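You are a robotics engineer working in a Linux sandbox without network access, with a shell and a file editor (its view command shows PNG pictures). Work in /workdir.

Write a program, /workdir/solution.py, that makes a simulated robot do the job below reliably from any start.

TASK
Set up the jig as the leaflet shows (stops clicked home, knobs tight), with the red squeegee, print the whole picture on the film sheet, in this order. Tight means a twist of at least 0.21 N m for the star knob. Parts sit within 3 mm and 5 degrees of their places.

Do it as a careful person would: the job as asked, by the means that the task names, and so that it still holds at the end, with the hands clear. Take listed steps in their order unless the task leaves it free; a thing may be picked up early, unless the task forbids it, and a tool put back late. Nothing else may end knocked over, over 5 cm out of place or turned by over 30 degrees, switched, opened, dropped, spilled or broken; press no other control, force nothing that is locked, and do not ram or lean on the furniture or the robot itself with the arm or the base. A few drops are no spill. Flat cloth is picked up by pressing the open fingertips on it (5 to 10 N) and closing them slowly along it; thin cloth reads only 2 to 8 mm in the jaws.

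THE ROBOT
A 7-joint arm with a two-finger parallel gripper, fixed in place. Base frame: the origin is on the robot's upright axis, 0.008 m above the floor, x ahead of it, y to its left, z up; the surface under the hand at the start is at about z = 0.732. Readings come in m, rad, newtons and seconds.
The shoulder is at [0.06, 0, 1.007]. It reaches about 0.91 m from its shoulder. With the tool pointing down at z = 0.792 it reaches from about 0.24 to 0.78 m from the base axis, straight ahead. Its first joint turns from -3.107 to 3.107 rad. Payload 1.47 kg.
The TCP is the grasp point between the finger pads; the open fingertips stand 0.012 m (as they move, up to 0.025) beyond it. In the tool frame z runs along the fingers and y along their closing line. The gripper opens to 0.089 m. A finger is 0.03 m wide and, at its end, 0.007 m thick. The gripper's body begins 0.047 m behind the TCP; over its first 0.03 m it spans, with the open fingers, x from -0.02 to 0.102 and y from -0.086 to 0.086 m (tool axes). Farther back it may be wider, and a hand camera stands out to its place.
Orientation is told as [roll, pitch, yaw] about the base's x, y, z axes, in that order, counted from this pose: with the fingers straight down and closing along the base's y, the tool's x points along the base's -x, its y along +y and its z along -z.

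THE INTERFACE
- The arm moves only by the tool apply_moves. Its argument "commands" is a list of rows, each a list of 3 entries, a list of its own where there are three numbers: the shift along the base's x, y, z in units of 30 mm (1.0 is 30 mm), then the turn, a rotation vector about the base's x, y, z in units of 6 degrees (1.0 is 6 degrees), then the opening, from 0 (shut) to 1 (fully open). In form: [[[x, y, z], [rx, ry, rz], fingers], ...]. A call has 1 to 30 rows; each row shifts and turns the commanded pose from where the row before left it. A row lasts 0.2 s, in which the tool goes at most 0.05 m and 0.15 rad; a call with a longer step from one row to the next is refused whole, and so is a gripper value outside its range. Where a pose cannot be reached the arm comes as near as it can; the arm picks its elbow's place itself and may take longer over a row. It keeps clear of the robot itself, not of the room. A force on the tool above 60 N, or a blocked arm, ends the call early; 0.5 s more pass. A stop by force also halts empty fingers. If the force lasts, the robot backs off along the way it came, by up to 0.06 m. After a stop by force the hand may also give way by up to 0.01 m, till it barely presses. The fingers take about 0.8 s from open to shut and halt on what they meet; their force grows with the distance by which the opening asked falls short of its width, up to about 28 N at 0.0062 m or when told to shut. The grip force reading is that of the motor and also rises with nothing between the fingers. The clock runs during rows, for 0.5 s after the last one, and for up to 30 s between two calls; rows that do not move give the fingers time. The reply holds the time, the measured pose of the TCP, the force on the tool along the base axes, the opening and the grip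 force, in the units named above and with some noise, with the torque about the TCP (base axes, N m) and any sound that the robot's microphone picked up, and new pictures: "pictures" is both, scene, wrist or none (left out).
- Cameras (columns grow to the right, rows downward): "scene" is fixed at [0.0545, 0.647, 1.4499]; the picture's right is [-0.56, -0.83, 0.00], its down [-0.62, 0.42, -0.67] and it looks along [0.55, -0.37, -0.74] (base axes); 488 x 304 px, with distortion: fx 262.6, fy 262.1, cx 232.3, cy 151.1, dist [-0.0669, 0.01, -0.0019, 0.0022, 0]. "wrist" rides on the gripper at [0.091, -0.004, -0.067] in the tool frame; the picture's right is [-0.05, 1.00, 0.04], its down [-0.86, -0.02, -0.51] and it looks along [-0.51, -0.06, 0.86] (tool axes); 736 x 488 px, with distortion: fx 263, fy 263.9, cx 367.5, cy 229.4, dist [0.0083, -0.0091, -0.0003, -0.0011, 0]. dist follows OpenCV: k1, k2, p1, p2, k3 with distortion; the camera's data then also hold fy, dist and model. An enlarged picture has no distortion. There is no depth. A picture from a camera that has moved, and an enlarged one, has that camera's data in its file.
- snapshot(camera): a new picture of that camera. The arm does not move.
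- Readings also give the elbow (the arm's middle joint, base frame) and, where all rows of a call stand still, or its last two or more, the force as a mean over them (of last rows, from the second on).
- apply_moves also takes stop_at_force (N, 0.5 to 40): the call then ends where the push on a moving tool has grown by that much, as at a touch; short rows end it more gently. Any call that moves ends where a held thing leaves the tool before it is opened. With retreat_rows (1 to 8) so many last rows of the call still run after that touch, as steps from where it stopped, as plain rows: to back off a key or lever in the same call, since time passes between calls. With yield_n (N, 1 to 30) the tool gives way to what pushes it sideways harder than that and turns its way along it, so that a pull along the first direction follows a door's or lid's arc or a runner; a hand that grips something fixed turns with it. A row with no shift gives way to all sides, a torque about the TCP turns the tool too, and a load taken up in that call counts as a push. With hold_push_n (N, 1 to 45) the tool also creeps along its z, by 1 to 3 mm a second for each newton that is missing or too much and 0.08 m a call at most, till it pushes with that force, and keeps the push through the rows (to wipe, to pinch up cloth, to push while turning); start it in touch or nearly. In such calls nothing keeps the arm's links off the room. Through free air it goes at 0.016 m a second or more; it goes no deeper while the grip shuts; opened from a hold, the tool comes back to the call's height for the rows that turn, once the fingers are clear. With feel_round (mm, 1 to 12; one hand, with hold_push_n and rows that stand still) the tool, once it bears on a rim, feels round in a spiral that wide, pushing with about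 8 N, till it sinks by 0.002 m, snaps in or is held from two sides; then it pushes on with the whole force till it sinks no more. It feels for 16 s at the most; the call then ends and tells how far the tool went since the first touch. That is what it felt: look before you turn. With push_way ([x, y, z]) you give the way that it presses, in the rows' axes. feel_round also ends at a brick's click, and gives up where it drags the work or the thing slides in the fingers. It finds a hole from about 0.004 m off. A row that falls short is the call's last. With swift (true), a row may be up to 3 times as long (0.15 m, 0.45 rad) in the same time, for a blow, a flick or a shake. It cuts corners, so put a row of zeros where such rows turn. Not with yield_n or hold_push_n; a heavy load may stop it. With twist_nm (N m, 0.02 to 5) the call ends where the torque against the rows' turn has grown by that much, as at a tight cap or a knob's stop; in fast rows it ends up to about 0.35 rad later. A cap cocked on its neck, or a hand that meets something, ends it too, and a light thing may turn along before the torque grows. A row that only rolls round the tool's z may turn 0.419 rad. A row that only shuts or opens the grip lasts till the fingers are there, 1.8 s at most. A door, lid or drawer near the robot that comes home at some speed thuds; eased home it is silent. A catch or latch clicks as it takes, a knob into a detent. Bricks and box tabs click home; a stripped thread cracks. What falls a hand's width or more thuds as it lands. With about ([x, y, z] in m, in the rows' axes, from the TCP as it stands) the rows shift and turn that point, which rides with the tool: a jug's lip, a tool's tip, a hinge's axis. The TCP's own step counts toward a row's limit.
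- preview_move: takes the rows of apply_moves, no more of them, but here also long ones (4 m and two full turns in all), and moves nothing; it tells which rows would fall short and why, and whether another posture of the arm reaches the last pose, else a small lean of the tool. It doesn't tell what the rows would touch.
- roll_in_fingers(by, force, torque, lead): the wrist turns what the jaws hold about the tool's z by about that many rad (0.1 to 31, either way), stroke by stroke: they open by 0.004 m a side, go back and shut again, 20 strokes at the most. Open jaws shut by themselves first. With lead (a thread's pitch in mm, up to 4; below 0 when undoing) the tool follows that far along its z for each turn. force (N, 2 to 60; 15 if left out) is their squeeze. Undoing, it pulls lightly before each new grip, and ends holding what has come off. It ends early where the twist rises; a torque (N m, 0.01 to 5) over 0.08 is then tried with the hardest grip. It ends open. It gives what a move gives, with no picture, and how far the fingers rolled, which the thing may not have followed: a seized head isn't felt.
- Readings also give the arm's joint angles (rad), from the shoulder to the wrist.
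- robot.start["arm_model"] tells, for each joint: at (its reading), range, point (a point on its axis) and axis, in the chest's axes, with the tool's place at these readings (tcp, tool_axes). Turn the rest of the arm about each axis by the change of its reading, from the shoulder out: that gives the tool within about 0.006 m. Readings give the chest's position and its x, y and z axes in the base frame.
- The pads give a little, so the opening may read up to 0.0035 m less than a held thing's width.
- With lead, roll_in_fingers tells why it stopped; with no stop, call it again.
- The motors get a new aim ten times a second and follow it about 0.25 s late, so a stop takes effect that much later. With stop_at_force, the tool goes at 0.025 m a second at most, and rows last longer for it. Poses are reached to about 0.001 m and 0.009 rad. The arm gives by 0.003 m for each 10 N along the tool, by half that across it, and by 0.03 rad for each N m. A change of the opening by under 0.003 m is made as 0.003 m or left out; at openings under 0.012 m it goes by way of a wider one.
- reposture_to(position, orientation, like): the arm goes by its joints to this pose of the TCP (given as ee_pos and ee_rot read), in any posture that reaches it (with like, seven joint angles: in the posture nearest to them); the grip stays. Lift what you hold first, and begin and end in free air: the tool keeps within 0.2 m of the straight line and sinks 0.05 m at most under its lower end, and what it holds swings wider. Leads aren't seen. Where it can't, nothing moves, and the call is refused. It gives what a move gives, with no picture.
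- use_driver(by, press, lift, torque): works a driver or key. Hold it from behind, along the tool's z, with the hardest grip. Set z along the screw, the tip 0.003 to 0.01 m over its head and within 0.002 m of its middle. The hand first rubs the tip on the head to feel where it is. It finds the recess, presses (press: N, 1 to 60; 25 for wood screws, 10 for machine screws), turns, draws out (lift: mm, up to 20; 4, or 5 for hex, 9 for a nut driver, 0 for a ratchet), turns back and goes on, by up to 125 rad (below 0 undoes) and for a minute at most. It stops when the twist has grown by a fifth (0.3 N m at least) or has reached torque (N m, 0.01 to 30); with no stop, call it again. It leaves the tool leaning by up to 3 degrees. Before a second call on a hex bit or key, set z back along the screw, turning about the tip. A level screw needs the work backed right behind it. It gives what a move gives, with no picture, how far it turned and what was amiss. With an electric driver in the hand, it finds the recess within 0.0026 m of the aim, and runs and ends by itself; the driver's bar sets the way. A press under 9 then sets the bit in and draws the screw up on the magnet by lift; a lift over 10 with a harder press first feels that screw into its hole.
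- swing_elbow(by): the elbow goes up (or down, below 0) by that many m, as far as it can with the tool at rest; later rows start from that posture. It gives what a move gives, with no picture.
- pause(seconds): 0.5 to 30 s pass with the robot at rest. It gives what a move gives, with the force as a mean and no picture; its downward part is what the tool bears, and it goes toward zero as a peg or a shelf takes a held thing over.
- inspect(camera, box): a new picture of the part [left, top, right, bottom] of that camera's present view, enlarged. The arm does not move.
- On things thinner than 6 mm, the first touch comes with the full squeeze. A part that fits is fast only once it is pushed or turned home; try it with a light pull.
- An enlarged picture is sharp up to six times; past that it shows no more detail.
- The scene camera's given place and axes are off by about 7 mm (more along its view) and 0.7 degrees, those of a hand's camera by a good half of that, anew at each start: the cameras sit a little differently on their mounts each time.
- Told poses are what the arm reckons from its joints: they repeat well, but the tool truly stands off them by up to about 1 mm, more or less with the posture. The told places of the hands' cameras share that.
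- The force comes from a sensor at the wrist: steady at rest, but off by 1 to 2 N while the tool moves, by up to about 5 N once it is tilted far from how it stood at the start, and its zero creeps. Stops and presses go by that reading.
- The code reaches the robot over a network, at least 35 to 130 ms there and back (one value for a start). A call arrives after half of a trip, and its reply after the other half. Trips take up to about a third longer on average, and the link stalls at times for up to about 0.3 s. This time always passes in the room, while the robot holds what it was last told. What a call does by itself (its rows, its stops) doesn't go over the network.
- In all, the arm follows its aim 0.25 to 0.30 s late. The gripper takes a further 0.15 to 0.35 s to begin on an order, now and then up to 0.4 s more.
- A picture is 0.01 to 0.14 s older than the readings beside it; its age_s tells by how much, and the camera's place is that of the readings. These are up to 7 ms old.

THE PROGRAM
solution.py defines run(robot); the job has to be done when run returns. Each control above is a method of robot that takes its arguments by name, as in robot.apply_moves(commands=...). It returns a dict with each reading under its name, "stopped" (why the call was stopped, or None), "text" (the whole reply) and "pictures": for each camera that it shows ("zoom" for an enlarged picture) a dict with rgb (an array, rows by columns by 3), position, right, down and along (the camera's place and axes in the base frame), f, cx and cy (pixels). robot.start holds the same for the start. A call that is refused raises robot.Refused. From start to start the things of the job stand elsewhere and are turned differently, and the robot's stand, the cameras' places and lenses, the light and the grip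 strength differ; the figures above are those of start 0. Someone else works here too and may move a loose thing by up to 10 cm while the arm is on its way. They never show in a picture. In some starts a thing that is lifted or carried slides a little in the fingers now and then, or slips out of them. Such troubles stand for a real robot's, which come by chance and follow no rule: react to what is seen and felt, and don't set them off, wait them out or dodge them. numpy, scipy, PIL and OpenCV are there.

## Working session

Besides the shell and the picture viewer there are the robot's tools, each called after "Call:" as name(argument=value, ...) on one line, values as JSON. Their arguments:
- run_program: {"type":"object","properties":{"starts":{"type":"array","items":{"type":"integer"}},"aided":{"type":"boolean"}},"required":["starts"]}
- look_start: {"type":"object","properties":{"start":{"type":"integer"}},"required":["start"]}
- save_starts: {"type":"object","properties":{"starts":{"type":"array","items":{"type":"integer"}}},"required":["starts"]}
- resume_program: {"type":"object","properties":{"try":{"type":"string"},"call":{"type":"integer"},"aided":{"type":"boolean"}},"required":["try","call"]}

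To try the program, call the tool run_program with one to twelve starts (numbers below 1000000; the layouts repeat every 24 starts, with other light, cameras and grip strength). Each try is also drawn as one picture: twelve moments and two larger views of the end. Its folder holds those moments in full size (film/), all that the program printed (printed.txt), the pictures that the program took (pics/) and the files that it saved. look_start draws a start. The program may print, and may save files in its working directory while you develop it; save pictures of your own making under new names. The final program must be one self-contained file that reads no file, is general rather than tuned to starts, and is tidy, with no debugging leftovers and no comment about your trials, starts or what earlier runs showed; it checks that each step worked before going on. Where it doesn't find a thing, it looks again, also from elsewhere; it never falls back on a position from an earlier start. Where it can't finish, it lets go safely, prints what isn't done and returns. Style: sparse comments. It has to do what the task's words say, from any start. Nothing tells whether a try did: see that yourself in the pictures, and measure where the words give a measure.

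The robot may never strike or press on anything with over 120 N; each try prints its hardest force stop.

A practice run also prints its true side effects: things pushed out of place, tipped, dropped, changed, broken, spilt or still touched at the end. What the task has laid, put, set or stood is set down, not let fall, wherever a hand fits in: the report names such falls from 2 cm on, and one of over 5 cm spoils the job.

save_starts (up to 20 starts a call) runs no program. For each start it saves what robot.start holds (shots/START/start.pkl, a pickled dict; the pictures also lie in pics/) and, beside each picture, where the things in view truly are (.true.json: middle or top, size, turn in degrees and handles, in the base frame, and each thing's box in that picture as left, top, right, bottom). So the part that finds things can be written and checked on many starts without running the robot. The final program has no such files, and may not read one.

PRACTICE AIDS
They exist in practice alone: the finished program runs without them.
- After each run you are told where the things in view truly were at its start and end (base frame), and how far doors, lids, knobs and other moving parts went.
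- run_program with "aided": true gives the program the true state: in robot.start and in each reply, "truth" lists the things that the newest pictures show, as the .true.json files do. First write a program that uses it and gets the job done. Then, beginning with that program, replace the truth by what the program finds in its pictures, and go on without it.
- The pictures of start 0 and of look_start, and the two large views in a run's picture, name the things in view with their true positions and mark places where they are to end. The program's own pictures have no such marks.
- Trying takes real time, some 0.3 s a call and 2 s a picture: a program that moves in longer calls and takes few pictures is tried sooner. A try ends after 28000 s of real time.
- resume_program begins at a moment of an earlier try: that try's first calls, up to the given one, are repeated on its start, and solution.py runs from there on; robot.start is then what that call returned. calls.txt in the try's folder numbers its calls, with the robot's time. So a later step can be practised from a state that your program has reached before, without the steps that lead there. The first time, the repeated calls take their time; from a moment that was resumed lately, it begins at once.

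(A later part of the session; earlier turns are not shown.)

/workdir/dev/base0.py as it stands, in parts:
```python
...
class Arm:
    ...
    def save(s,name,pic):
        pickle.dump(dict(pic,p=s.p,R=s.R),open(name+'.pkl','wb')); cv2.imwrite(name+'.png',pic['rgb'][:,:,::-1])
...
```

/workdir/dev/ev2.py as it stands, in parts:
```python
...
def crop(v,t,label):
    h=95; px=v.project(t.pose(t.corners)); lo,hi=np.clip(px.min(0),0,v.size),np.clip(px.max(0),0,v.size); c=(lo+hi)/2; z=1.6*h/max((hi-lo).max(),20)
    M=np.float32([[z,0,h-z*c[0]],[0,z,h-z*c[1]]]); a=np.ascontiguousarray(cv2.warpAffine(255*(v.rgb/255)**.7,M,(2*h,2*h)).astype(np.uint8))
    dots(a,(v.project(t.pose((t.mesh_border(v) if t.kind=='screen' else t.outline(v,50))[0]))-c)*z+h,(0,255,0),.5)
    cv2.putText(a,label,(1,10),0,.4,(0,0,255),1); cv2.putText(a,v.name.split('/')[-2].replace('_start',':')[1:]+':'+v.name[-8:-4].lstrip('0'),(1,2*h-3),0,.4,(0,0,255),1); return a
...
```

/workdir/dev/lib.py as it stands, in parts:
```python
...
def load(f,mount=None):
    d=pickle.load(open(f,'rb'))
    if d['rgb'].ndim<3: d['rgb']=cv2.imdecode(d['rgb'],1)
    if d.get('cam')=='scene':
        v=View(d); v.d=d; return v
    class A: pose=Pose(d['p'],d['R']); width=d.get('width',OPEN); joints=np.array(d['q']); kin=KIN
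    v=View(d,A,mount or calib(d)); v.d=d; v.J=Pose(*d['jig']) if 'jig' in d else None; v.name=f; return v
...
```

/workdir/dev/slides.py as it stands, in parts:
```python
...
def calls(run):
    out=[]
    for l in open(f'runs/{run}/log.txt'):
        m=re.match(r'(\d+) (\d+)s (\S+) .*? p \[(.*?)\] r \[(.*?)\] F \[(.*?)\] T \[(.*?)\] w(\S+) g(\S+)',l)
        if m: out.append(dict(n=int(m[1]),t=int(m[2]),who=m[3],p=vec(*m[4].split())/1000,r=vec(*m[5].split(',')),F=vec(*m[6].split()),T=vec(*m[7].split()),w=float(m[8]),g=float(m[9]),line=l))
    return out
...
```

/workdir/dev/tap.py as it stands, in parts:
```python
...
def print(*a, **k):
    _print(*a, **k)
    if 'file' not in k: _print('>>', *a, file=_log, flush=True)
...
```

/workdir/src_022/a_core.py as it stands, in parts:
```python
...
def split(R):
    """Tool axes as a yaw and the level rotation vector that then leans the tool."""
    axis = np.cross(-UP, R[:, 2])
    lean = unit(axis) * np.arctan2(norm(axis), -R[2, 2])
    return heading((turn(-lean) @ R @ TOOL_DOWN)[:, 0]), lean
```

View /workdir/runs/061_start3003/film.png

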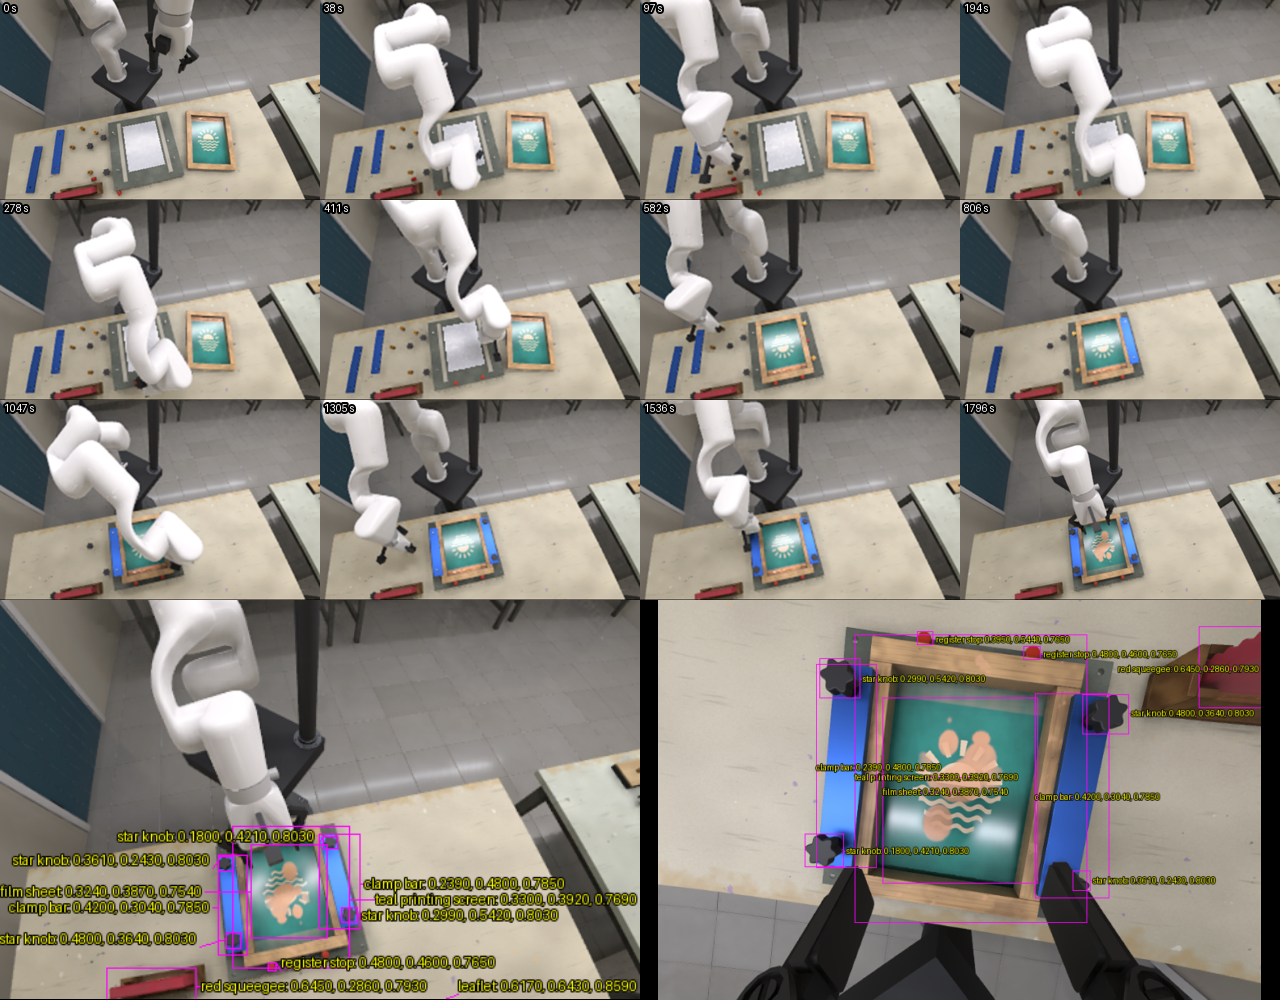

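Call:
run_program(starts=[3012,3013,3014,3015,3016,3017,3018,3019,3020,3021,3022,3023])

```text
start 3012: the program ran to its end; ended at 1648 s after 681 calls; force stops 0; side effects: none; picture: runs/062_start3012/film.png
truly, at the start (base frame, m): teal printing screen middle [0.399, 0.47, 0.758], turned -85.0 degrees; brass spacer middle [0.417, -0.184, 0.759], turned 38.0 degrees; brass spacer middle [0.547, -0.053, 0.759], turned 115.0 degrees; brass spacer middle [0.649, -0.067, 0.759], turned -138.0 degrees; brass spacer middle [0.467, -0.15, 0.759], turned 77.0 degrees; clamp bar middle [0.448, -0.271, 0.75], turned -93.0 degrees; clamp bar middle [0.47, -0.408, 0.75], turned 107.0 degrees; register stop middle [0.279, 0.17, 0.753], turned 132.0 degrees; register stop middle [0.332, -0.209, 0.753], turned -35.0 degrees; register stop middle [0.529, -0.193, 0.753], turned 118.0 degrees; star knob middle [0.386, -0.138, 0.758], turned 90.0 degrees; star knob middle [0.342, -0.081, 0.758], turned -15.0 degrees; star knob middle [0.736, -0.054, 0.758], turned 171.0 degrees; star knob middle [0.457, -0.109, 0.758], turned 144.0 degrees; red squeegee middle [0.618, -0.162, 0.802], turned -86.0 degrees; film sheet middle [0.444, 0.127, 0.764], its own corners [[0.328, 0.204, 0.764], [0.34, 0.034, 0.764], [0.56, 0.05, 0.764], [0.548, 0.219, 0.764]], 100% lying open
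truly, at the end (base frame, m): teal printing screen middle [0.452, 0.127, 0.778], turned -86.0 degrees; clamp bar middle [0.443, 0.254, 0.795], turned -86.0 degrees; clamp bar middle [0.462, 0.0, 0.795], turned 94.0 degrees; register stop middle [0.609, 0.078, 0.774], turned 44.0 degrees; register stop middle [0.601, 0.198, 0.774], turned -60.0 degrees; star knob middle [0.376, -0.005, 0.812], turned 124.0 degrees; star knob middle [0.546, 0.007, 0.812], turned -61.0 degrees; star knob middle [0.358, 0.248, 0.812], turned -145.0 degrees; star knob middle [0.528, 0.26, 0.812], turned 155.0 degrees; red squeegee middle [0.619, -0.162, 0.802], turned -86.0 degrees; film sheet middle [0.444, 0.127, 0.764], its own corners [[0.328, 0.204, 0.764], [0.34, 0.034, 0.764], [0.56, 0.05, 0.764], [0.548, 0.219, 0.764]], 100% lying open; leaflet middle [0.792, 0.244, 0.884], turned -80.0 degrees
The jig is set up and the picture is printed.

start 3013: the program ran to its end; ended at 1573 s after 637 calls; force stops 0; side effects: none; picture: runs/062_start3013/film.png
truly, at the start (base frame, m): teal printing screen middle [0.466, 0.387, 0.747], turned -160.0 degrees; brass spacer middle [0.61, -0.377, 0.748], turned -87.0 degrees; brass spacer middle [0.654, -0.232, 0.748], turned 169.0 degrees; brass spacer middle [0.502, -0.442, 0.748], turned 21.0 degrees; brass spacer middle [0.468, -0.317, 0.748], turned 33.0 degrees; clamp bar middle [0.363, -0.374, 0.739], turned -89.0 degrees; clamp bar middle [0.355, -0.517, 0.739], turned 64.0 degrees; register stop middle [0.316, -0.286, 0.742], turned 31.0 degrees; register stop middle [0.293, -0.209, 0.742], turned -175.0 degrees; register stop middle [0.248, -0.319, 0.742], turned 57.0 degrees; star knob middle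 [0.449, -0.198, 0.747], turned 103.0 degrees; star knob middle [0.359, -0.236, 0.747], turned -70.0 degrees; star knob middle [0.463, -0.27, 0.747], turned 174.0 degrees; star knob middle [0.635, -0.095, 0.747], turned -85.0 degrees; red squeegee middle [0.55, -0.292, 0.791], turned -94.0 degrees; film sheet middle [0.42, 0.019, 0.753], its own corners [[0.317, 0.112, 0.752], [0.304, -0.058, 0.753], [0.523, -0.075, 0.752], [0.537, 0.095, 0.753]], 100% lying open
truly, at the end (base frame, m): teal printing screen middle [0.429, 0.018, 0.767], turned -94.0 degrees; clamp bar middle [0.439, 0.144, 0.784], turned -94.0 degrees; clamp bar middle [0.419, -0.109, 0.784], turned 85.0 degrees; register stop middle [0.586, 0.066, 0.763], turned -29.0 degrees; register stop middle [0.577, -0.054, 0.763], turned 21.0 degrees; star knob middle [0.523, 0.138, 0.801], turned 85.0 degrees; star knob middle [0.503, -0.115, 0.801], turned -65.0 degrees; star knob middle [0.334, -0.102, 0.801], turned -179.0 degrees; star knob middle [0.354, 0.151, 0.801], turned -40.0 degrees; red squeegee middle [0.55, -0.292, 0.791], turned -95.0 degrees; film sheet middle [0.42, 0.019, 0.753], its own corners [[0.317, 0.112, 0.752], [0.304, -0.058, 0.753], [0.523, -0.075, 0.752], [0.537, 0.095, 0.753]], 100% lying open; leaflet middle [0.837, -0.053, 0.873], turned -90.0 degrees
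The jig is set up and the picture is printed.

start 3014: the program ran to its end; ended at 1654 s after 684 calls; force stops 0; side effects: none; picture: runs/062_start3014/film.png
truly, at the start (base frame, m): teal printing screen middle [0.475, 0.517, 0.761], turned -11.0 degrees; brass spacer middle [0.419, -0.106, 0.762], turned -72.0 degrees; brass spacer middle [0.451, -0.311, 0.762], turned -16.0 degrees; brass spacer middle [0.313, -0.059, 0.762], turned 15.0 degrees; brass spacer middle [0.308, -0.336, 0.762], turned 71.0 degrees; clamp bar middle [0.376, -0.201, 0.753], turned -113.0 degrees; clamp bar middle [0.536, -0.358, 0.753], turned -85.0 degrees; register stop middle [0.465, -0.11, 0.756], turned -167.0 degrees; register stop middle [0.646, -0.087, 0.756], turned -55.0 degrees; register stop middle [0.621, 0.026, 0.756], turned -81.0 degrees; star knob middle [0.548, -0.071, 0.761], turned 20.0 degrees; star knob middle [0.713, -0.131, 0.761], turned -52.0 degrees; star knob middle [0.272, -0.073, 0.761], turned 61.0 degrees; star knob middle [0.509, -0.136, 0.761], turned -96.0 degrees; red squeegee middle [0.579, -0.174, 0.805], turned -90.0 degrees; film sheet middle [0.427, 0.127, 0.766], its own corners [[0.317, 0.212, 0.766], [0.317, 0.042, 0.766], [0.537, 0.042, 0.766], [0.537, 0.212, 0.766]], 100% lying open
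truly, at the end (base frame, m): teal printing screen middle [0.435, 0.127, 0.781], turned -90.0 degrees; clamp bar middle [0.436, 0.254, 0.798], turned -90.0 degrees; clamp bar middle [0.435, -0.001, 0.798], turned -90.0 degrees; register stop middle [0.588, 0.186, 0.777], turned -127.0 degrees; register stop middle [0.588, 0.066, 0.777], turned 90.0 degrees; star knob middle [0.52, 0.254, 0.815], turned -152.0 degrees; star knob middle [0.35, 0.0, 0.815], turned -67.0 degrees; star knob middle [0.52, 0.0, 0.815], turned 119.0 degrees; star knob middle [0.35, 0.254, 0.815], turned 121.0 degrees; red squeegee middle [0.58, -0.174, 0.805], turned -90.0 degrees; film sheet middle [0.427, 0.127, 0.766], its own corners [[0.317, 0.212, 0.766], [0.317, 0.042, 0.766], [0.537, 0.042, 0.766], [0.537, 0.212, 0.766]], 100% lying open; leaflet middle [0.773, 0.177, 0.878], turned -93.0 degrees
The jig is set up and the picture is printed.

start 3015: the program ran to its end; ended at 1625 s after 664 calls; force stops 0; side effects: none; picture: runs/062_start3015/film.png
truly, at the start (base frame, m): teal printing screen middle [0.434, 0.433, 0.748], turned -73.0 degrees; brass spacer middle [0.743, -0.181, 0.749], turned 108.0 degrees; brass spacer middle [0.357, -0.209, 0.749], turned 122.0 degrees; brass spacer middle [0.714, -0.261, 0.749], turned -147.0 degrees; brass spacer middle [0.494, -0.237, 0.749], turned 127.0 degrees; clamp bar middle [0.452, -0.301, 0.74], turned -87.0 degrees; clamp bar middle [0.455, -0.403, 0.74], turned -100.0 degrees; register stop middle [0.679, 0.028, 0.743], turned 60.0 degrees; register stop middle [0.555, -0.177, 0.743], turned -80.0 degrees; register stop middle [0.491, -0.129, 0.743], turned 98.0 degrees; star knob middle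 [0.359, -0.446, 0.748], turned 54.0 degrees; star knob middle [0.817, -0.176, 0.748], turned -32.0 degrees; star knob middle [0.472, -0.481, 0.748], turned 52.0 degrees; star knob middle [0.676, -0.035, 0.748], turned -71.0 degrees; red squeegee middle [0.64, -0.216, 0.792], turned -84.0 degrees; film sheet middle [0.457, 0.067, 0.754], its own corners [[0.339, 0.141, 0.754], [0.357, -0.028, 0.754], [0.575, -0.006, 0.754], [0.558, 0.163, 0.754]], 100% lying open
truly, at the end (base frame, m): teal printing screen middle [0.466, 0.069, 0.768], turned -84.0 degrees; clamp bar middle [0.453, 0.195, 0.785], turned -84.0 degrees; clamp bar middle [0.479, -0.058, 0.785], turned -84.0 degrees; register stop middle [0.624, 0.024, 0.764], turned 123.0 degrees; register stop middle [0.612, 0.143, 0.764], turned -45.0 degrees; star knob middle [0.563, -0.05, 0.802], turned 40.0 degrees; star knob middle [0.368, 0.186, 0.802], turned -40.0 degrees; star knob middle [0.394, -0.067, 0.802], turned 91.0 degrees; star knob middle [0.537, 0.203, 0.802], turned -54.0 degrees; red squeegee middle [0.641, -0.216, 0.792], turned -84.0 degrees; film sheet middle [0.457, 0.067, 0.754], its own corners [[0.339, 0.141, 0.754], [0.357, -0.028, 0.754], [0.575, -0.006, 0.754], [0.558, 0.163, 0.754]], 100% lying open; leaflet middle [0.822, 0.208, 0.859], turned -74.0 degrees
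The jig is set up and the picture is printed.

start 3016: the program ran to its end; ended at 1572 s after 642 calls; force stops 0; side effects: none; picture: runs/062_start3016/film.png
truly, at the start (base frame, m): teal printing screen middle [0.463, 0.589, 0.753], turned -69.0 degrees; brass spacer middle [0.707, -0.092, 0.754], turned -171.0 degrees; brass spacer middle [0.329, -0.021, 0.754], turned 3.0 degrees; brass spacer middle [0.591, -0.09, 0.754], turned -88.0 degrees; brass spacer middle [0.401, -0.006, 0.754], turned -159.0 degrees; clamp bar middle [0.445, -0.122, 0.745], turned -98.0 degrees; clamp bar middle [0.461, -0.213, 0.745], turned -88.0 degrees; register stop middle [0.486, 0.031, 0.748], turned -66.0 degrees; register stop middle [0.367, -0.045, 0.748], turned 40.0 degrees; register stop middle [0.371, -0.281, 0.748], turned -96.0 degrees; star knob middle [0.663, 0.1, 0.753], turned 103.0 degrees; star knob middle [0.537, 0.007, 0.753], turned -15.0 degrees; star knob middle [0.408, 0.039, 0.753], turned 166.0 degrees; star knob middle [0.63, -0.238, 0.753], turned -115.0 degrees; red squeegee middle [0.636, -0.027, 0.797], turned -87.0 degrees; film sheet middle [0.47, 0.266, 0.759], its own corners [[0.356, 0.346, 0.759], [0.364, 0.176, 0.759], [0.584, 0.186, 0.759], [0.576, 0.356, 0.759]], 100% lying open
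truly, at the end (base frame, m): teal printing screen middle [0.478, 0.267, 0.773], turned -87.0 degrees; clamp bar middle [0.472, 0.394, 0.79], turned -87.0 degrees; clamp bar middle [0.483, 0.138, 0.79], turned -87.0 degrees; register stop middle [0.628, 0.333, 0.769], turned -129.0 degrees; register stop middle [0.634, 0.213, 0.769], turned -61.0 degrees; star knob middle [0.387, 0.389, 0.807], turned 33.0 degrees; star knob middle [0.569, 0.143, 0.807], turned -27.0 degrees; star knob middle [0.557, 0.397, 0.807], turned -151.0 degrees; star knob middle [0.399, 0.136, 0.807], turned -118.0 degrees; red squeegee middle [0.637, -0.028, 0.797], turned -87.0 degrees; film sheet middle [0.47, 0.266, 0.759], its own corners [[0.356, 0.346, 0.759], [0.364, 0.176, 0.759], [0.584, 0.186, 0.759], [0.576, 0.356, 0.759]], 100% lying open; leaflet middle [0.831, 0.412, 0.876], turned -70.0 degrees
The jig is set up and the picture is printed.

start 3017: the program ran to its end; ended at 1571 s after 655 calls; force stops 0; side effects: none; picture: runs/062_start3017/film.png
truly, at the start (base frame, m): teal printing screen middle [0.131, 0.659, 0.755], turned 132.0 degrees; brass spacer middle [0.425, 0.18, 0.756], turned 65.0 degrees; brass spacer middle [0.481, 0.298, 0.756], turned 62.0 degrees; brass spacer middle [0.323, 0.118, 0.756], turned 98.0 degrees; brass spacer middle [0.462, 0.153, 0.756], turned -109.0 degrees; clamp bar middle [0.546, 0.082, 0.747], turned -50.0 degrees; clamp bar middle [0.623, 0.058, 0.747], turned -42.0 degrees; register stop middle [0.54, 0.509, 0.75], turned -30.0 degrees; register stop middle [0.561, 0.429, 0.75], turned 56.0 degrees; register stop middle [0.732, 0.033, 0.75], turned -123.0 degrees; star knob middle [0.478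, 0.205, 0.755], turned 162.0 degrees; star knob middle [0.579, 0.187, 0.755], turned -31.0 degrees; star knob middle [0.532, 0.338, 0.755], turned -168.0 degrees; star knob middle [0.53, 0.21, 0.755], turned 98.0 degrees; red squeegee middle [0.629, 0.282, 0.799], turned -42.0 degrees; film sheet middle [0.304, 0.367, 0.761], its own corners [[0.167, 0.341, 0.76], [0.294, 0.228, 0.761], [0.44, 0.392, 0.76], [0.313, 0.505, 0.761]], 100% lying open
truly, at the end (base frame, m): teal printing screen middle [0.309, 0.373, 0.775], turned -42.0 degrees; clamp bar middle [0.215, 0.457, 0.792], turned -41.0 degrees; clamp bar middle [0.404, 0.289, 0.792], turned -42.0 degrees; register stop middle [0.456, 0.448, 0.771], turned -36.0 degrees; register stop middle [0.366, 0.527, 0.771], turned -40.0 degrees; star knob middle [0.27, 0.521, 0.809], turned 168.0 degrees; star knob middle [0.347, 0.225, 0.809], turned 13.0 degrees; star knob middle [0.157, 0.393, 0.809], turned 140.0 degrees; star knob middle [0.46, 0.352, 0.809], turned 138.0 degrees; red squeegee middle [0.63, 0.282, 0.799], turned -42.0 degrees; film sheet middle [0.304, 0.367, 0.761], its own corners [[0.167, 0.341, 0.76], [0.294, 0.228, 0.761], [0.44, 0.392, 0.76], [0.313, 0.505, 0.761]], 100% lying open
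The jig is set up and the picture is printed.

start 3018: the program ran to its end; ended at 1714 s after 694 calls; force stops 0; side effects: none; picture: runs/062_start3018/film.png
truly, at the start (base frame, m): teal printing screen middle [0.064, 0.729, 0.743], turned 153.0 degrees; brass spacer middle [0.538, 0.314, 0.744], turned -43.0 degrees; brass spacer middle [0.45, 0.253, 0.744], turned 91.0 degrees; brass spacer middle [0.64, 0.247, 0.744], turned 8.0 degrees; brass spacer middle [0.337, 0.202, 0.744], turned 81.0 degrees; clamp bar middle [0.517, 0.176, 0.735], turned -44.0 degrees; clamp bar middle [0.58, 0.096, 0.735], turned -52.0 degrees; register stop middle [0.596, 0.417, 0.739], turned 111.0 degrees; register stop middle [0.208, 0.222, 0.739], turned 154.0 degrees; register stop middle [0.449, 0.541, 0.739], turned 96.0 degrees; star knob middle [0.71, 0.11, 0.744], turned 139.0 degrees; star knob middle [0.696, 0.043, 0.744], turned 149.0 degrees; star knob middle [0.711, 0.234, 0.744], turned 175.0 degrees; star knob middle [0.502, 0.254, 0.744], turned -97.0 degrees; red squeegee middle [0.602, 0.339, 0.788], turned -41.0 degrees; film sheet middle [0.275, 0.418, 0.749], its own corners [[0.139, 0.39, 0.749], [0.268, 0.279, 0.749], [0.411, 0.446, 0.749], [0.282, 0.557, 0.749]], 100% lying open
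truly, at the end (base frame, m): teal printing screen middle [0.281, 0.424, 0.763], turned -40.0 degrees; clamp bar middle [0.184, 0.507, 0.78], turned -40.0 degrees; clamp bar middle [0.376, 0.341, 0.78], turned -41.0 degrees; register stop middle [0.335, 0.579, 0.759], turned -3.0 degrees; register stop middle [0.426, 0.501, 0.759], turned 19.0 degrees; star knob middle [0.432, 0.406, 0.798], turned 133.0 degrees; star knob middle [0.321, 0.277, 0.798], turned 109.0 degrees; star knob middle [0.129, 0.442, 0.798], turned -101.0 degrees; star knob middle [0.239, 0.571, 0.798], turned -100.0 degrees; red squeegee middle [0.603, 0.339, 0.788], turned -40.0 degrees; film sheet middle [0.275, 0.418, 0.749], its own corners [[0.139, 0.39, 0.749], [0.268, 0.279, 0.749], [0.411, 0.446, 0.749], [0.282, 0.557, 0.749]], 100% lying open; leaflet middle [0.6, 0.626, 0.869], turned -42.0 degrees
The jig is set up and the picture is printed.

start 3019: the program ran to its end; ended at 1879 s after 746 calls; force stops 0; side effects: none; picture: runs/062_start3019/film.png
truly, at the start (base frame, m): teal printing screen middle [0.218, 0.663, 0.75], turned 137.0 degrees; brass spacer middle [0.521, 0.143, 0.751], turned 136.0 degrees; brass spacer middle [0.472, -0.014, 0.751], turned 130.0 degrees; brass spacer middle [0.592, 0.078, 0.751], turned 110.0 degrees; brass spacer middle [0.351, 0.13, 0.751], turned 3.0 degrees; clamp bar middle [0.626, 0.015, 0.742], turned 127.0 degrees; clamp bar middle [0.821, -0.083, 0.742], turned 129.0 degrees; register stop middle [0.478, 0.057, 0.746], turned -35.0 degrees; register stop middle [0.762, 0.249, 0.746], turned 14.0 degrees; register stop middle [0.696, -0.067, 0.746], turned -162.0 degrees; star knob middle [0.533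, 0.067, 0.751], turned -107.0 degrees; star knob middle [0.57, 0.131, 0.751], turned -110.0 degrees; star knob middle [0.581, 0.229, 0.751], turned -149.0 degrees; star knob middle [0.814, 0.118, 0.751], turned 112.0 degrees; red squeegee middle [0.717, 0.181, 0.795], turned -50.0 degrees; film sheet middle [0.408, 0.313, 0.756], its own corners [[0.269, 0.308, 0.756], [0.378, 0.178, 0.756], [0.547, 0.319, 0.756], [0.438, 0.449, 0.756]], 100% lying open
truly, at the end (base frame, m): teal printing screen middle [0.413, 0.319, 0.77], turned -50.0 degrees; clamp bar middle [0.332, 0.416, 0.787], turned 130.0 degrees; clamp bar middle [0.494, 0.221, 0.787], turned -50.0 degrees; register stop middle [0.494, 0.463, 0.767], turned -76.0 degrees; register stop middle [0.57, 0.371, 0.767], turned 102.0 degrees; star knob middle [0.561, 0.275, 0.805], turned -111.0 degrees; star knob middle [0.267, 0.362, 0.805], turned -88.0 degrees; star knob middle [0.398, 0.471, 0.805], turned 78.0 degrees; star knob middle [0.43, 0.167, 0.805], turned 130.0 degrees; red squeegee middle [0.717, 0.182, 0.795], turned -50.0 degrees; film sheet middle [0.408, 0.313, 0.756], its own corners [[0.269, 0.308, 0.756], [0.378, 0.178, 0.756], [0.547, 0.319, 0.756], [0.438, 0.449, 0.756]], 100% lying open; leaflet middle [0.661, 0.527, 0.872], turned -37.0 degrees
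The jig is set up and the picture is printed.

start 3020: the program ran to its end; ended at 1573 s after 659 calls; force stops 0; side effects: none; picture: runs/062_start3020/film.png
truly, at the start (base frame, m): teal printing screen middle [0.474, 0.338, 0.756], turned 151.0 degrees; brass spacer middle [0.386, -0.461, 0.757], turned 19.0 degrees; brass spacer middle [0.381, -0.355, 0.757], turned -39.0 degrees; brass spacer middle [0.361, -0.328, 0.757], turned -88.0 degrees; brass spacer middle [0.487, -0.318, 0.757], turned 132.0 degrees; clamp bar middle [0.428, -0.394, 0.748], turned -69.0 degrees; clamp bar middle [0.488, -0.552, 0.748], turned -87.0 degrees; register stop middle [0.478, -0.242, 0.752], turned -75.0 degrees; register stop middle [0.313, -0.33, 0.752], turned 177.0 degrees; register stop middle [0.36, -0.273, 0.752], turned 41.0 degrees; star knob middle [0.737, -0.188, 0.757], turned 83.0 degrees; star knob middle [0.551, -0.313, 0.757], turned -17.0 degrees; star knob middle [0.675, -0.252, 0.757], turned -17.0 degrees; star knob middle [0.409, -0.241, 0.757], turned -159.0 degrees; red squeegee middle [0.634, -0.311, 0.801], turned -87.0 degrees; film sheet middle [0.466, -0.019, 0.762], its own corners [[0.352, 0.06, 0.762], [0.36, -0.109, 0.762], [0.58, -0.098, 0.762], [0.572, 0.071, 0.762]], 100% lying open
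truly, at the end (base frame, m): teal printing screen middle [0.474, -0.018, 0.776], turned -87.0 degrees; brass spacer middle [0.552, 0.112, 0.775], turned 109.0 degrees; clamp bar middle [0.468, 0.109, 0.793], turned -87.0 degrees; clamp bar middle [0.481, -0.145, 0.793], turned -88.0 degrees; register stop middle [0.624, 0.049, 0.772], turned 61.0 degrees; register stop middle [0.63, -0.071, 0.772], turned 124.0 degrees; star knob middle [0.383, 0.104, 0.811], turned 123.0 degrees; star knob middle [0.396, -0.15, 0.811], turned 32.0 degrees; star knob middle [0.565, -0.141, 0.811], turned 82.0 degrees; star knob middle [0.553, 0.112, 0.811], turned -116.0 degrees; red squeegee middle [0.633, -0.311, 0.801], turned -87.0 degrees; film sheet middle [0.466, -0.019, 0.762], its own corners [[0.352, 0.06, 0.762], [0.36, -0.109, 0.762], [0.58, -0.098, 0.762], [0.572, 0.071, 0.762]], 100% lying open; leaflet middle [0.824, 0.073, 0.876], turned -74.0 degrees
The jig is set up and the picture is printed.

start 3021: the program ran to its end; ended at 1704 s after 710 calls; force stops 0; side effects: none; picture: runs/062_start3021/film.png
truly, at the start (base frame, m): teal printing screen middle [0.094, 0.684, 0.752], turned 176.0 degrees; brass spacer middle [0.548, 0.463, 0.753], turned 98.0 degrees; brass spacer middle [0.734, 0.044, 0.753], turned -106.0 degrees; brass spacer middle [0.482, 0.186, 0.753], turned 61.0 degrees; brass spacer middle [0.696, 0.377, 0.753], turned -12.0 degrees; clamp bar middle [0.526, 0.133, 0.744], turned -41.0 degrees; clamp bar middle [0.634, -0.002, 0.744], turned -36.0 degrees; register stop middle [0.603, 0.042, 0.748], turned 43.0 degrees; register stop middle [0.455, 0.268, 0.748], turned 52.0 degrees; star knob middle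 [0.505, 0.254, 0.753], turned -150.0 degrees; star knob middle [0.549, 0.292, 0.753], turned -160.0 degrees; star knob middle [0.629, -0.102, 0.753], turned 52.0 degrees; star knob middle [0.238, 0.243, 0.753], turned 63.0 degrees; red squeegee middle [0.641, 0.278, 0.797], turned -47.0 degrees; film sheet middle [0.324, 0.391, 0.758], its own corners [[0.185, 0.377, 0.758], [0.302, 0.253, 0.758], [0.462, 0.405, 0.758], [0.345, 0.528, 0.758]], 100% lying open
truly, at the end (base frame, m): teal printing screen middle [0.329, 0.396, 0.772], turned -46.0 degrees; clamp bar middle [0.243, 0.489, 0.789], turned -47.0 degrees; clamp bar middle [0.417, 0.305, 0.789], turned -46.0 degrees; register stop middle [0.4, 0.545, 0.768], turned 159.0 degrees; register stop middle [0.482, 0.458, 0.768], turned -41.0 degrees; star knob middle [0.304, 0.547, 0.806], turned -166.0 degrees; star knob middle [0.18, 0.43, 0.806], turned 71.0 degrees; star knob middle [0.355, 0.246, 0.806], turned 103.0 degrees; star knob middle [0.479, 0.362, 0.806], turned 101.0 degrees; red squeegee middle [0.642, 0.278, 0.797], turned -47.0 degrees; film sheet middle [0.324, 0.391, 0.758], its own corners [[0.185, 0.377, 0.758], [0.302, 0.253, 0.758], [0.462, 0.405, 0.758], [0.345, 0.528, 0.758]], 100% lying open; leaflet middle [0.586, 0.604, 0.868], turned -45.0 degrees
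The jig is set up and the picture is printed.

start 3022: the program ran to its end; ended at 1623 s after 678 calls; force stops 0; side effects: none; picture: runs/062_start3022/film.png
truly, at the start (base frame, m): teal printing screen middle [0.14, 0.722, 0.749], turned -105.0 degrees; brass spacer middle [0.789, 0.397, 0.75], turned 156.0 degrees; brass spacer middle [0.595, 0.365, 0.75], turned 176.0 degrees; brass spacer middle [0.717, -0.025, 0.75], turned -78.0 degrees; brass spacer middle [0.526, 0.147, 0.75], turned 33.0 degrees; clamp bar middle [0.625, 0.102, 0.741], turned -48.0 degrees; clamp bar middle [0.701, 0.063, 0.741], turned -50.0 degrees; register stop middle [0.604, 0.164, 0.744], turned -3.0 degrees; register stop middle [0.616, 0.262, 0.744], turned 122.0 degrees; register stop middle [0.621, 0.221, 0.744], turned -25.0 degrees; star knob middle [0.328, 0.232, 0.749], turned 43.0 degrees; star knob middle [0.488, 0.233, 0.749], turned -49.0 degrees; star knob middle [0.567, 0.22, 0.749], turned 160.0 degrees; star knob middle [0.565, 0.14, 0.749], turned 143.0 degrees; red squeegee middle [0.711, 0.307, 0.793], turned -45.0 degrees; film sheet middle [0.39, 0.409, 0.754], its own corners [[0.252, 0.39, 0.754], [0.373, 0.271, 0.754], [0.528, 0.427, 0.754], [0.407, 0.547, 0.754]], 100% lying open
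truly, at the end (base frame, m): teal printing screen middle [0.396, 0.415, 0.769], turned -45.0 degrees; clamp bar middle [0.305, 0.504, 0.786], turned -45.0 degrees; clamp bar middle [0.485, 0.325, 0.786], turned -45.0 degrees; register stop middle [0.461, 0.566, 0.765], turned 145.0 degrees; register stop middle [0.546, 0.481, 0.765], turned 166.0 degrees; star knob middle [0.365, 0.564, 0.803], turned 27.0 degrees; star knob middle [0.245, 0.443, 0.803], turned -105.0 degrees; star knob middle [0.546, 0.385, 0.803], turned 165.0 degrees; star knob middle [0.426, 0.264, 0.803], turned 159.0 degrees; red squeegee middle [0.711, 0.307, 0.793], turned -45.0 degrees; film sheet middle [0.39, 0.409, 0.754], its own corners [[0.252, 0.39, 0.754], [0.373, 0.271, 0.754], [0.528, 0.427, 0.754], [0.407, 0.547, 0.754]], 100% lying open; leaflet middle [0.621, 0.733, 0.876], turned -35.0 degrees
The jig is set up and the picture is printed.

start 3023: the program ran to its end; ended at 1830 s after 776 calls; force stops 0; side effects: none; picture: runs/062_start3023/film.png
truly, at the start (base frame, m): teal printing screen middle [0.109, 0.613, 0.744], turned -8.0 degrees; brass spacer middle [0.469, 0.118, 0.745], turned 143.0 degrees; brass spacer middle [0.686, 0.328, 0.745], turned 127.0 degrees; brass spacer middle [0.717, 0.061, 0.745], turned -138.0 degrees; brass spacer middle [0.466, 0.028, 0.745], turned -91.0 degrees; clamp bar middle [0.557, -0.012, 0.736], turned -39.0 degrees; clamp bar middle [0.717, -0.087, 0.736], turned 109.0 degrees; register stop middle [0.565, 0.17, 0.739], turned 45.0 degrees; register stop middle [0.551, 0.237, 0.739], turned -156.0 degrees; star knob middle [0.522, 0.161, 0.744], turned 144.0 degrees; star knob middle [0.59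, 0.123, 0.744], turned 88.0 degrees; star knob middle [0.678, -0.013, 0.744], turned -5.0 degrees; star knob middle [0.609, 0.343, 0.744], turned -138.0 degrees; red squeegee middle [0.659, 0.196, 0.788], turned -48.0 degrees; film sheet middle [0.346, 0.319, 0.75], its own corners [[0.207, 0.31, 0.75], [0.32, 0.182, 0.75], [0.485, 0.328, 0.75], [0.372, 0.456, 0.75]], 100% lying open
truly, at the end (base frame, m): teal printing screen middle [0.352, 0.325, 0.764], turned -48.0 degrees; clamp bar middle [0.268, 0.42, 0.781], turned -49.0 degrees; clamp bar middle [0.437, 0.23, 0.781], turned 131.0 degrees; register stop middle [0.427, 0.471, 0.76], turned 96.0 degrees; register stop middle [0.507, 0.381, 0.76], turned -13.0 degrees; star knob middle [0.331, 0.476, 0.798], turned 132.0 degrees; star knob middle [0.5, 0.286, 0.798], turned 131.0 degrees; star knob middle [0.373, 0.173, 0.798], turned 11.0 degrees; star knob middle [0.204, 0.363, 0.798], turned -108.0 degrees; red squeegee middle [0.659, 0.195, 0.788], turned -48.0 degrees; film sheet middle [0.346, 0.319, 0.75], its own corners [[0.207, 0.31, 0.75], [0.32, 0.182, 0.75], [0.485, 0.328, 0.75], [0.372, 0.456, 0.75]], 100% lying open; leaflet middle [0.606, 0.611, 0.86], turned -36.0 degrees
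The jig is set up and the picture is printed.
```

```bash
cd /workdir; cat > /tmp/e.py <<'E'
import glob,collections
from PIL import Image,ImageDraw
R=sorted(glob.glob('runs/06[12]_*'))
W,H=260,250; S=Image.new('RGB',(6*W,4*H))
for k,r in enumerate(R):
    f=sorted(glob.glob(r+'/pics/*_wrist.png'),key=lambda p:int(p.split('/')[-1].split('_')[0]))[-1]
    im=Image.open(f).convert('RGB'); w,h=im.size; im=im.crop((w//2-230,0,w//2+230,440)).resize((W,H)); ImageDraw.Draw(im).text((3,3),r[-4:],fill=(255,0,0)); S.paste(im,(k%6*W,k//6*H))
    L=[l.split() for l in open(r+'/calls.txt') if l[0].isdigit()]
    c=collections.Counter(l[3] for l in L); first=next(l for l in L if l[3]=='roll_in_fingers')
    print(r[-4:],'snap',c['snapshot'],'zoom',c['inspect'],'roll',c['roll_in_fingers'],'first roll',first[0],'after',len(L)-int(first[0]))
S.save('v/ends.png')
E
python3 /tmp/e.py
```

```text
3000 snap 50 zoom 38 roll 36 first roll 361 after 287
3001 snap 55 zoom 43 roll 36 first roll 407 after 289
3002 snap 50 zoom 40 roll 37 first roll 369 after 290
3003 snap 61 zoom 52 roll 36 first roll 474 after 287
3004 snap 56 zoom 50 roll 36 first roll 435 after 303
3005 snap 54 zoom 45 roll 37 first roll 426 after 297
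3006 snap 54 zoom 47 roll 36 first roll 432 after 283
3007 snap 55 zoom 40 roll 36 first roll 370 after 304
3008 snap 52 zoom 42 roll 36 first roll 373 after 303
3009 snap 51 zoom 38 roll 37 first roll 356 after 293
3010 snap 50 zoom 40 roll 36 first roll 373 after 284
3011 snap 49 zoom 38 roll 37 first roll 352 after 290
3012 snap 52 zoom 41 roll 36 first roll 393 after 288
3013 snap 48 zoom 36 roll 37 first roll 347 after 290
3014 snap 53 zoom 44 roll 36 first roll 399 after 284
3015 snap 53 zoom 36 roll 38 first roll 367 after 296
3016 snap 49 zoom 38 roll 36 first roll 337 after 305
3017 snap 50 zoom 40 roll 36 first roll 370 after 285
3018 snap 52 zoom 45 roll 38 first roll 395 after 298
3019 snap 56 zoom 52 roll 37 first roll 439 after 306
3020 snap 51 zoom 42 roll 37 first roll 334 after 324
3021 snap 52 zoom 44 roll 36 first roll 426 after 284
3022 snap 50 zoom 40 roll 37 first roll 389 after 289
3023 snap 58 zoom 56 roll 36 first roll 491 after 285
```

View /workdir/v/ends.png

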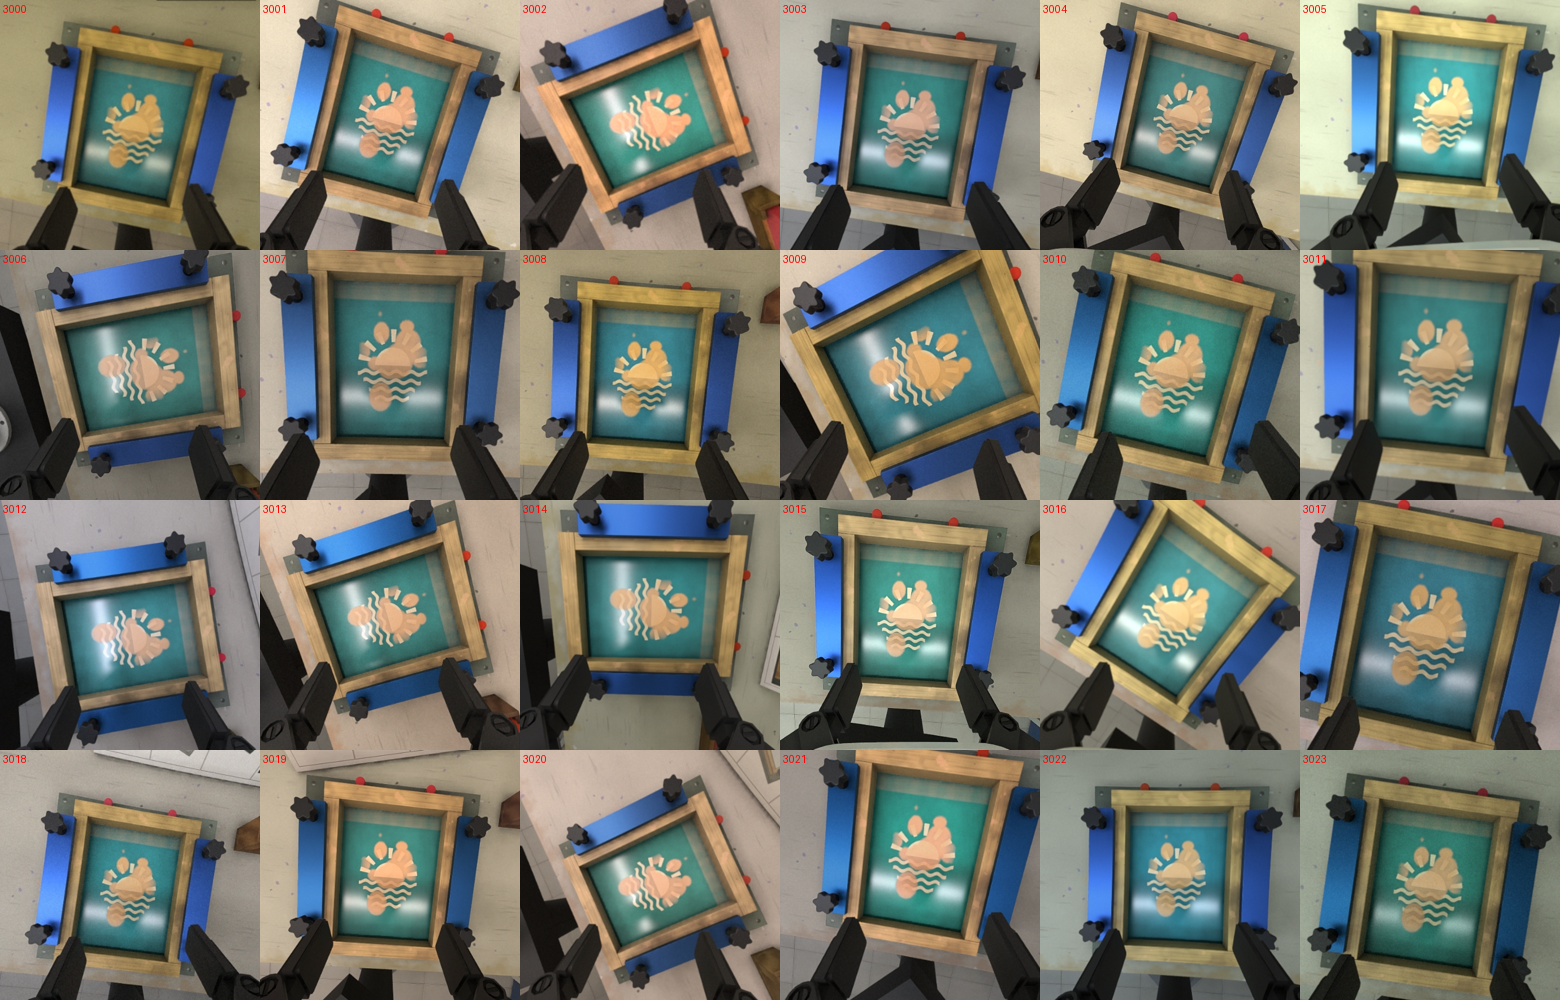

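```bash
cd /workdir && cat > /tmp/s.py <<'E'
import glob,json,numpy as np
from PIL import Image,ImageDraw
ev=[]
for r in sorted(glob.glob('runs/06[12]_*')):
    F=sorted((f for f in glob.glob(r+'/pics/*.json') if 'scene' not in f),key=lambda p:int(p.split('/')[-1].split('_')[0]))
    J=[json.load(open(f)) for f in F]; z=np.array([j['position'][2] for j in J]); z=z-(z[-1]-.26)
    out=[]
    for k in range(16,len(F)):
        if 'wrist' in F[k] and min(abs(z[k]-.24),abs(z[k]-.30))<.003 and not ('wrist' in F[k-1] and abs(z[k-1]-z[k])<.004):
            out.append(f"{F[k].split('/')[-1][:3]}:{z[k]:.2f}<{z[k-1]:.2f}")
            if z[k-1]<.19: ev.append((r[-4:],F[k-1],F[k]))
    if out: print(r[-4:],len(F),*out)
W,H=300,200; S=Image.new('RGB',(4*W,(len(ev)+1)//2*H or H))
for k,(n,a,b) in enumerate(ev):
    for m,f in enumerate((a,b)):
        im=Image.open(f[:-4]+'png').convert('RGB').resize((W,H)); ImageDraw.Draw(im).text((3,3),n+' '+f.split('/')[-1][:3],fill=(255,0,0)); S.paste(im,((k%2*2+m)*W,k//2*H))
S.save('v/slips.png'); print(len(ev))
E
python3 /tmp/s.py; cmp solution.py clean_061.py && cmp solution.py runs/062_start3023/solution.py && echo same; grep -n "#" solution.py | cut -c1-150; grep -ciE "truth|debug|open\(|pickle" solution.py
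```

```text
3003 114 353:0.24<0.11 445:0.30<0.10
3004 107 249:0.24<0.12
3006 102 219:0.24<0.23
3019 109 343:0.24<0.12
3023 115 267:0.24<0.11 401:0.24<0.11
6
same
102:        self.range[1, 0] = -0.8  # Farther back, the elbow comes near to the robot's own frame.
424:# The jig's frame: origin on the plate midway between the strips, x toward the end with two pins.
538:# Each thing in its own frame: round ones about z, a stop's hole toward -z, the screen's ink toward +x.
1588:            shapes.append([thing.corners[thing.corners[:, 2] > 0.04]])  # Its end may be too pale to show beside its top.
2041:                arm.push(force, 0.0004 * arm.force * (1, 1, 0))  # Giving way sideways keeps the push straight.
0
```

View /workdir/v/slips.png

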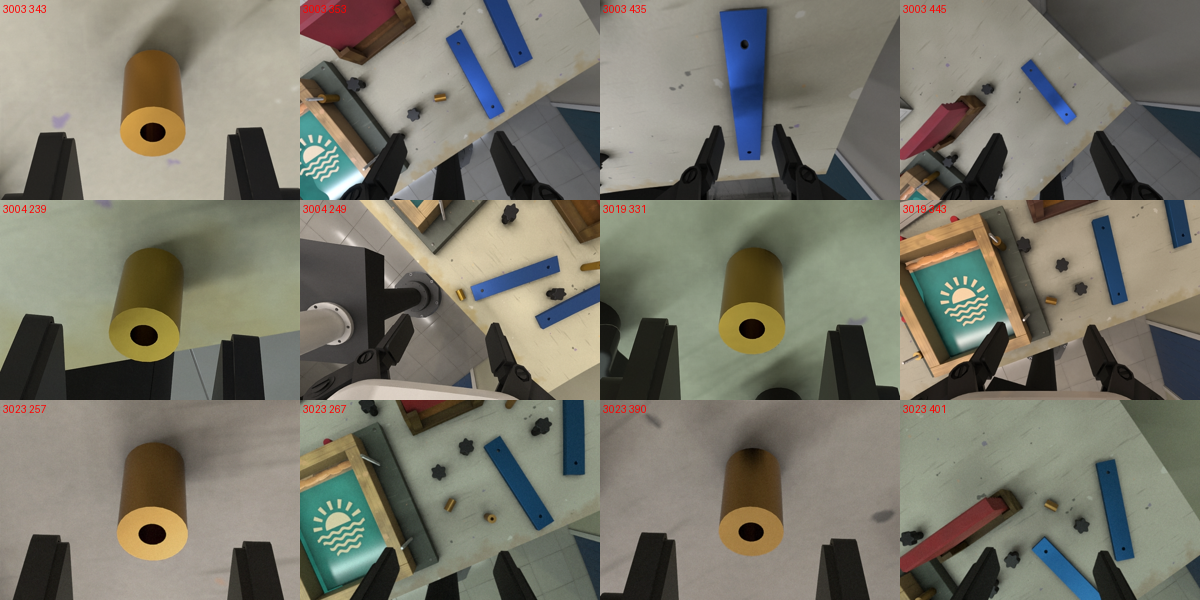

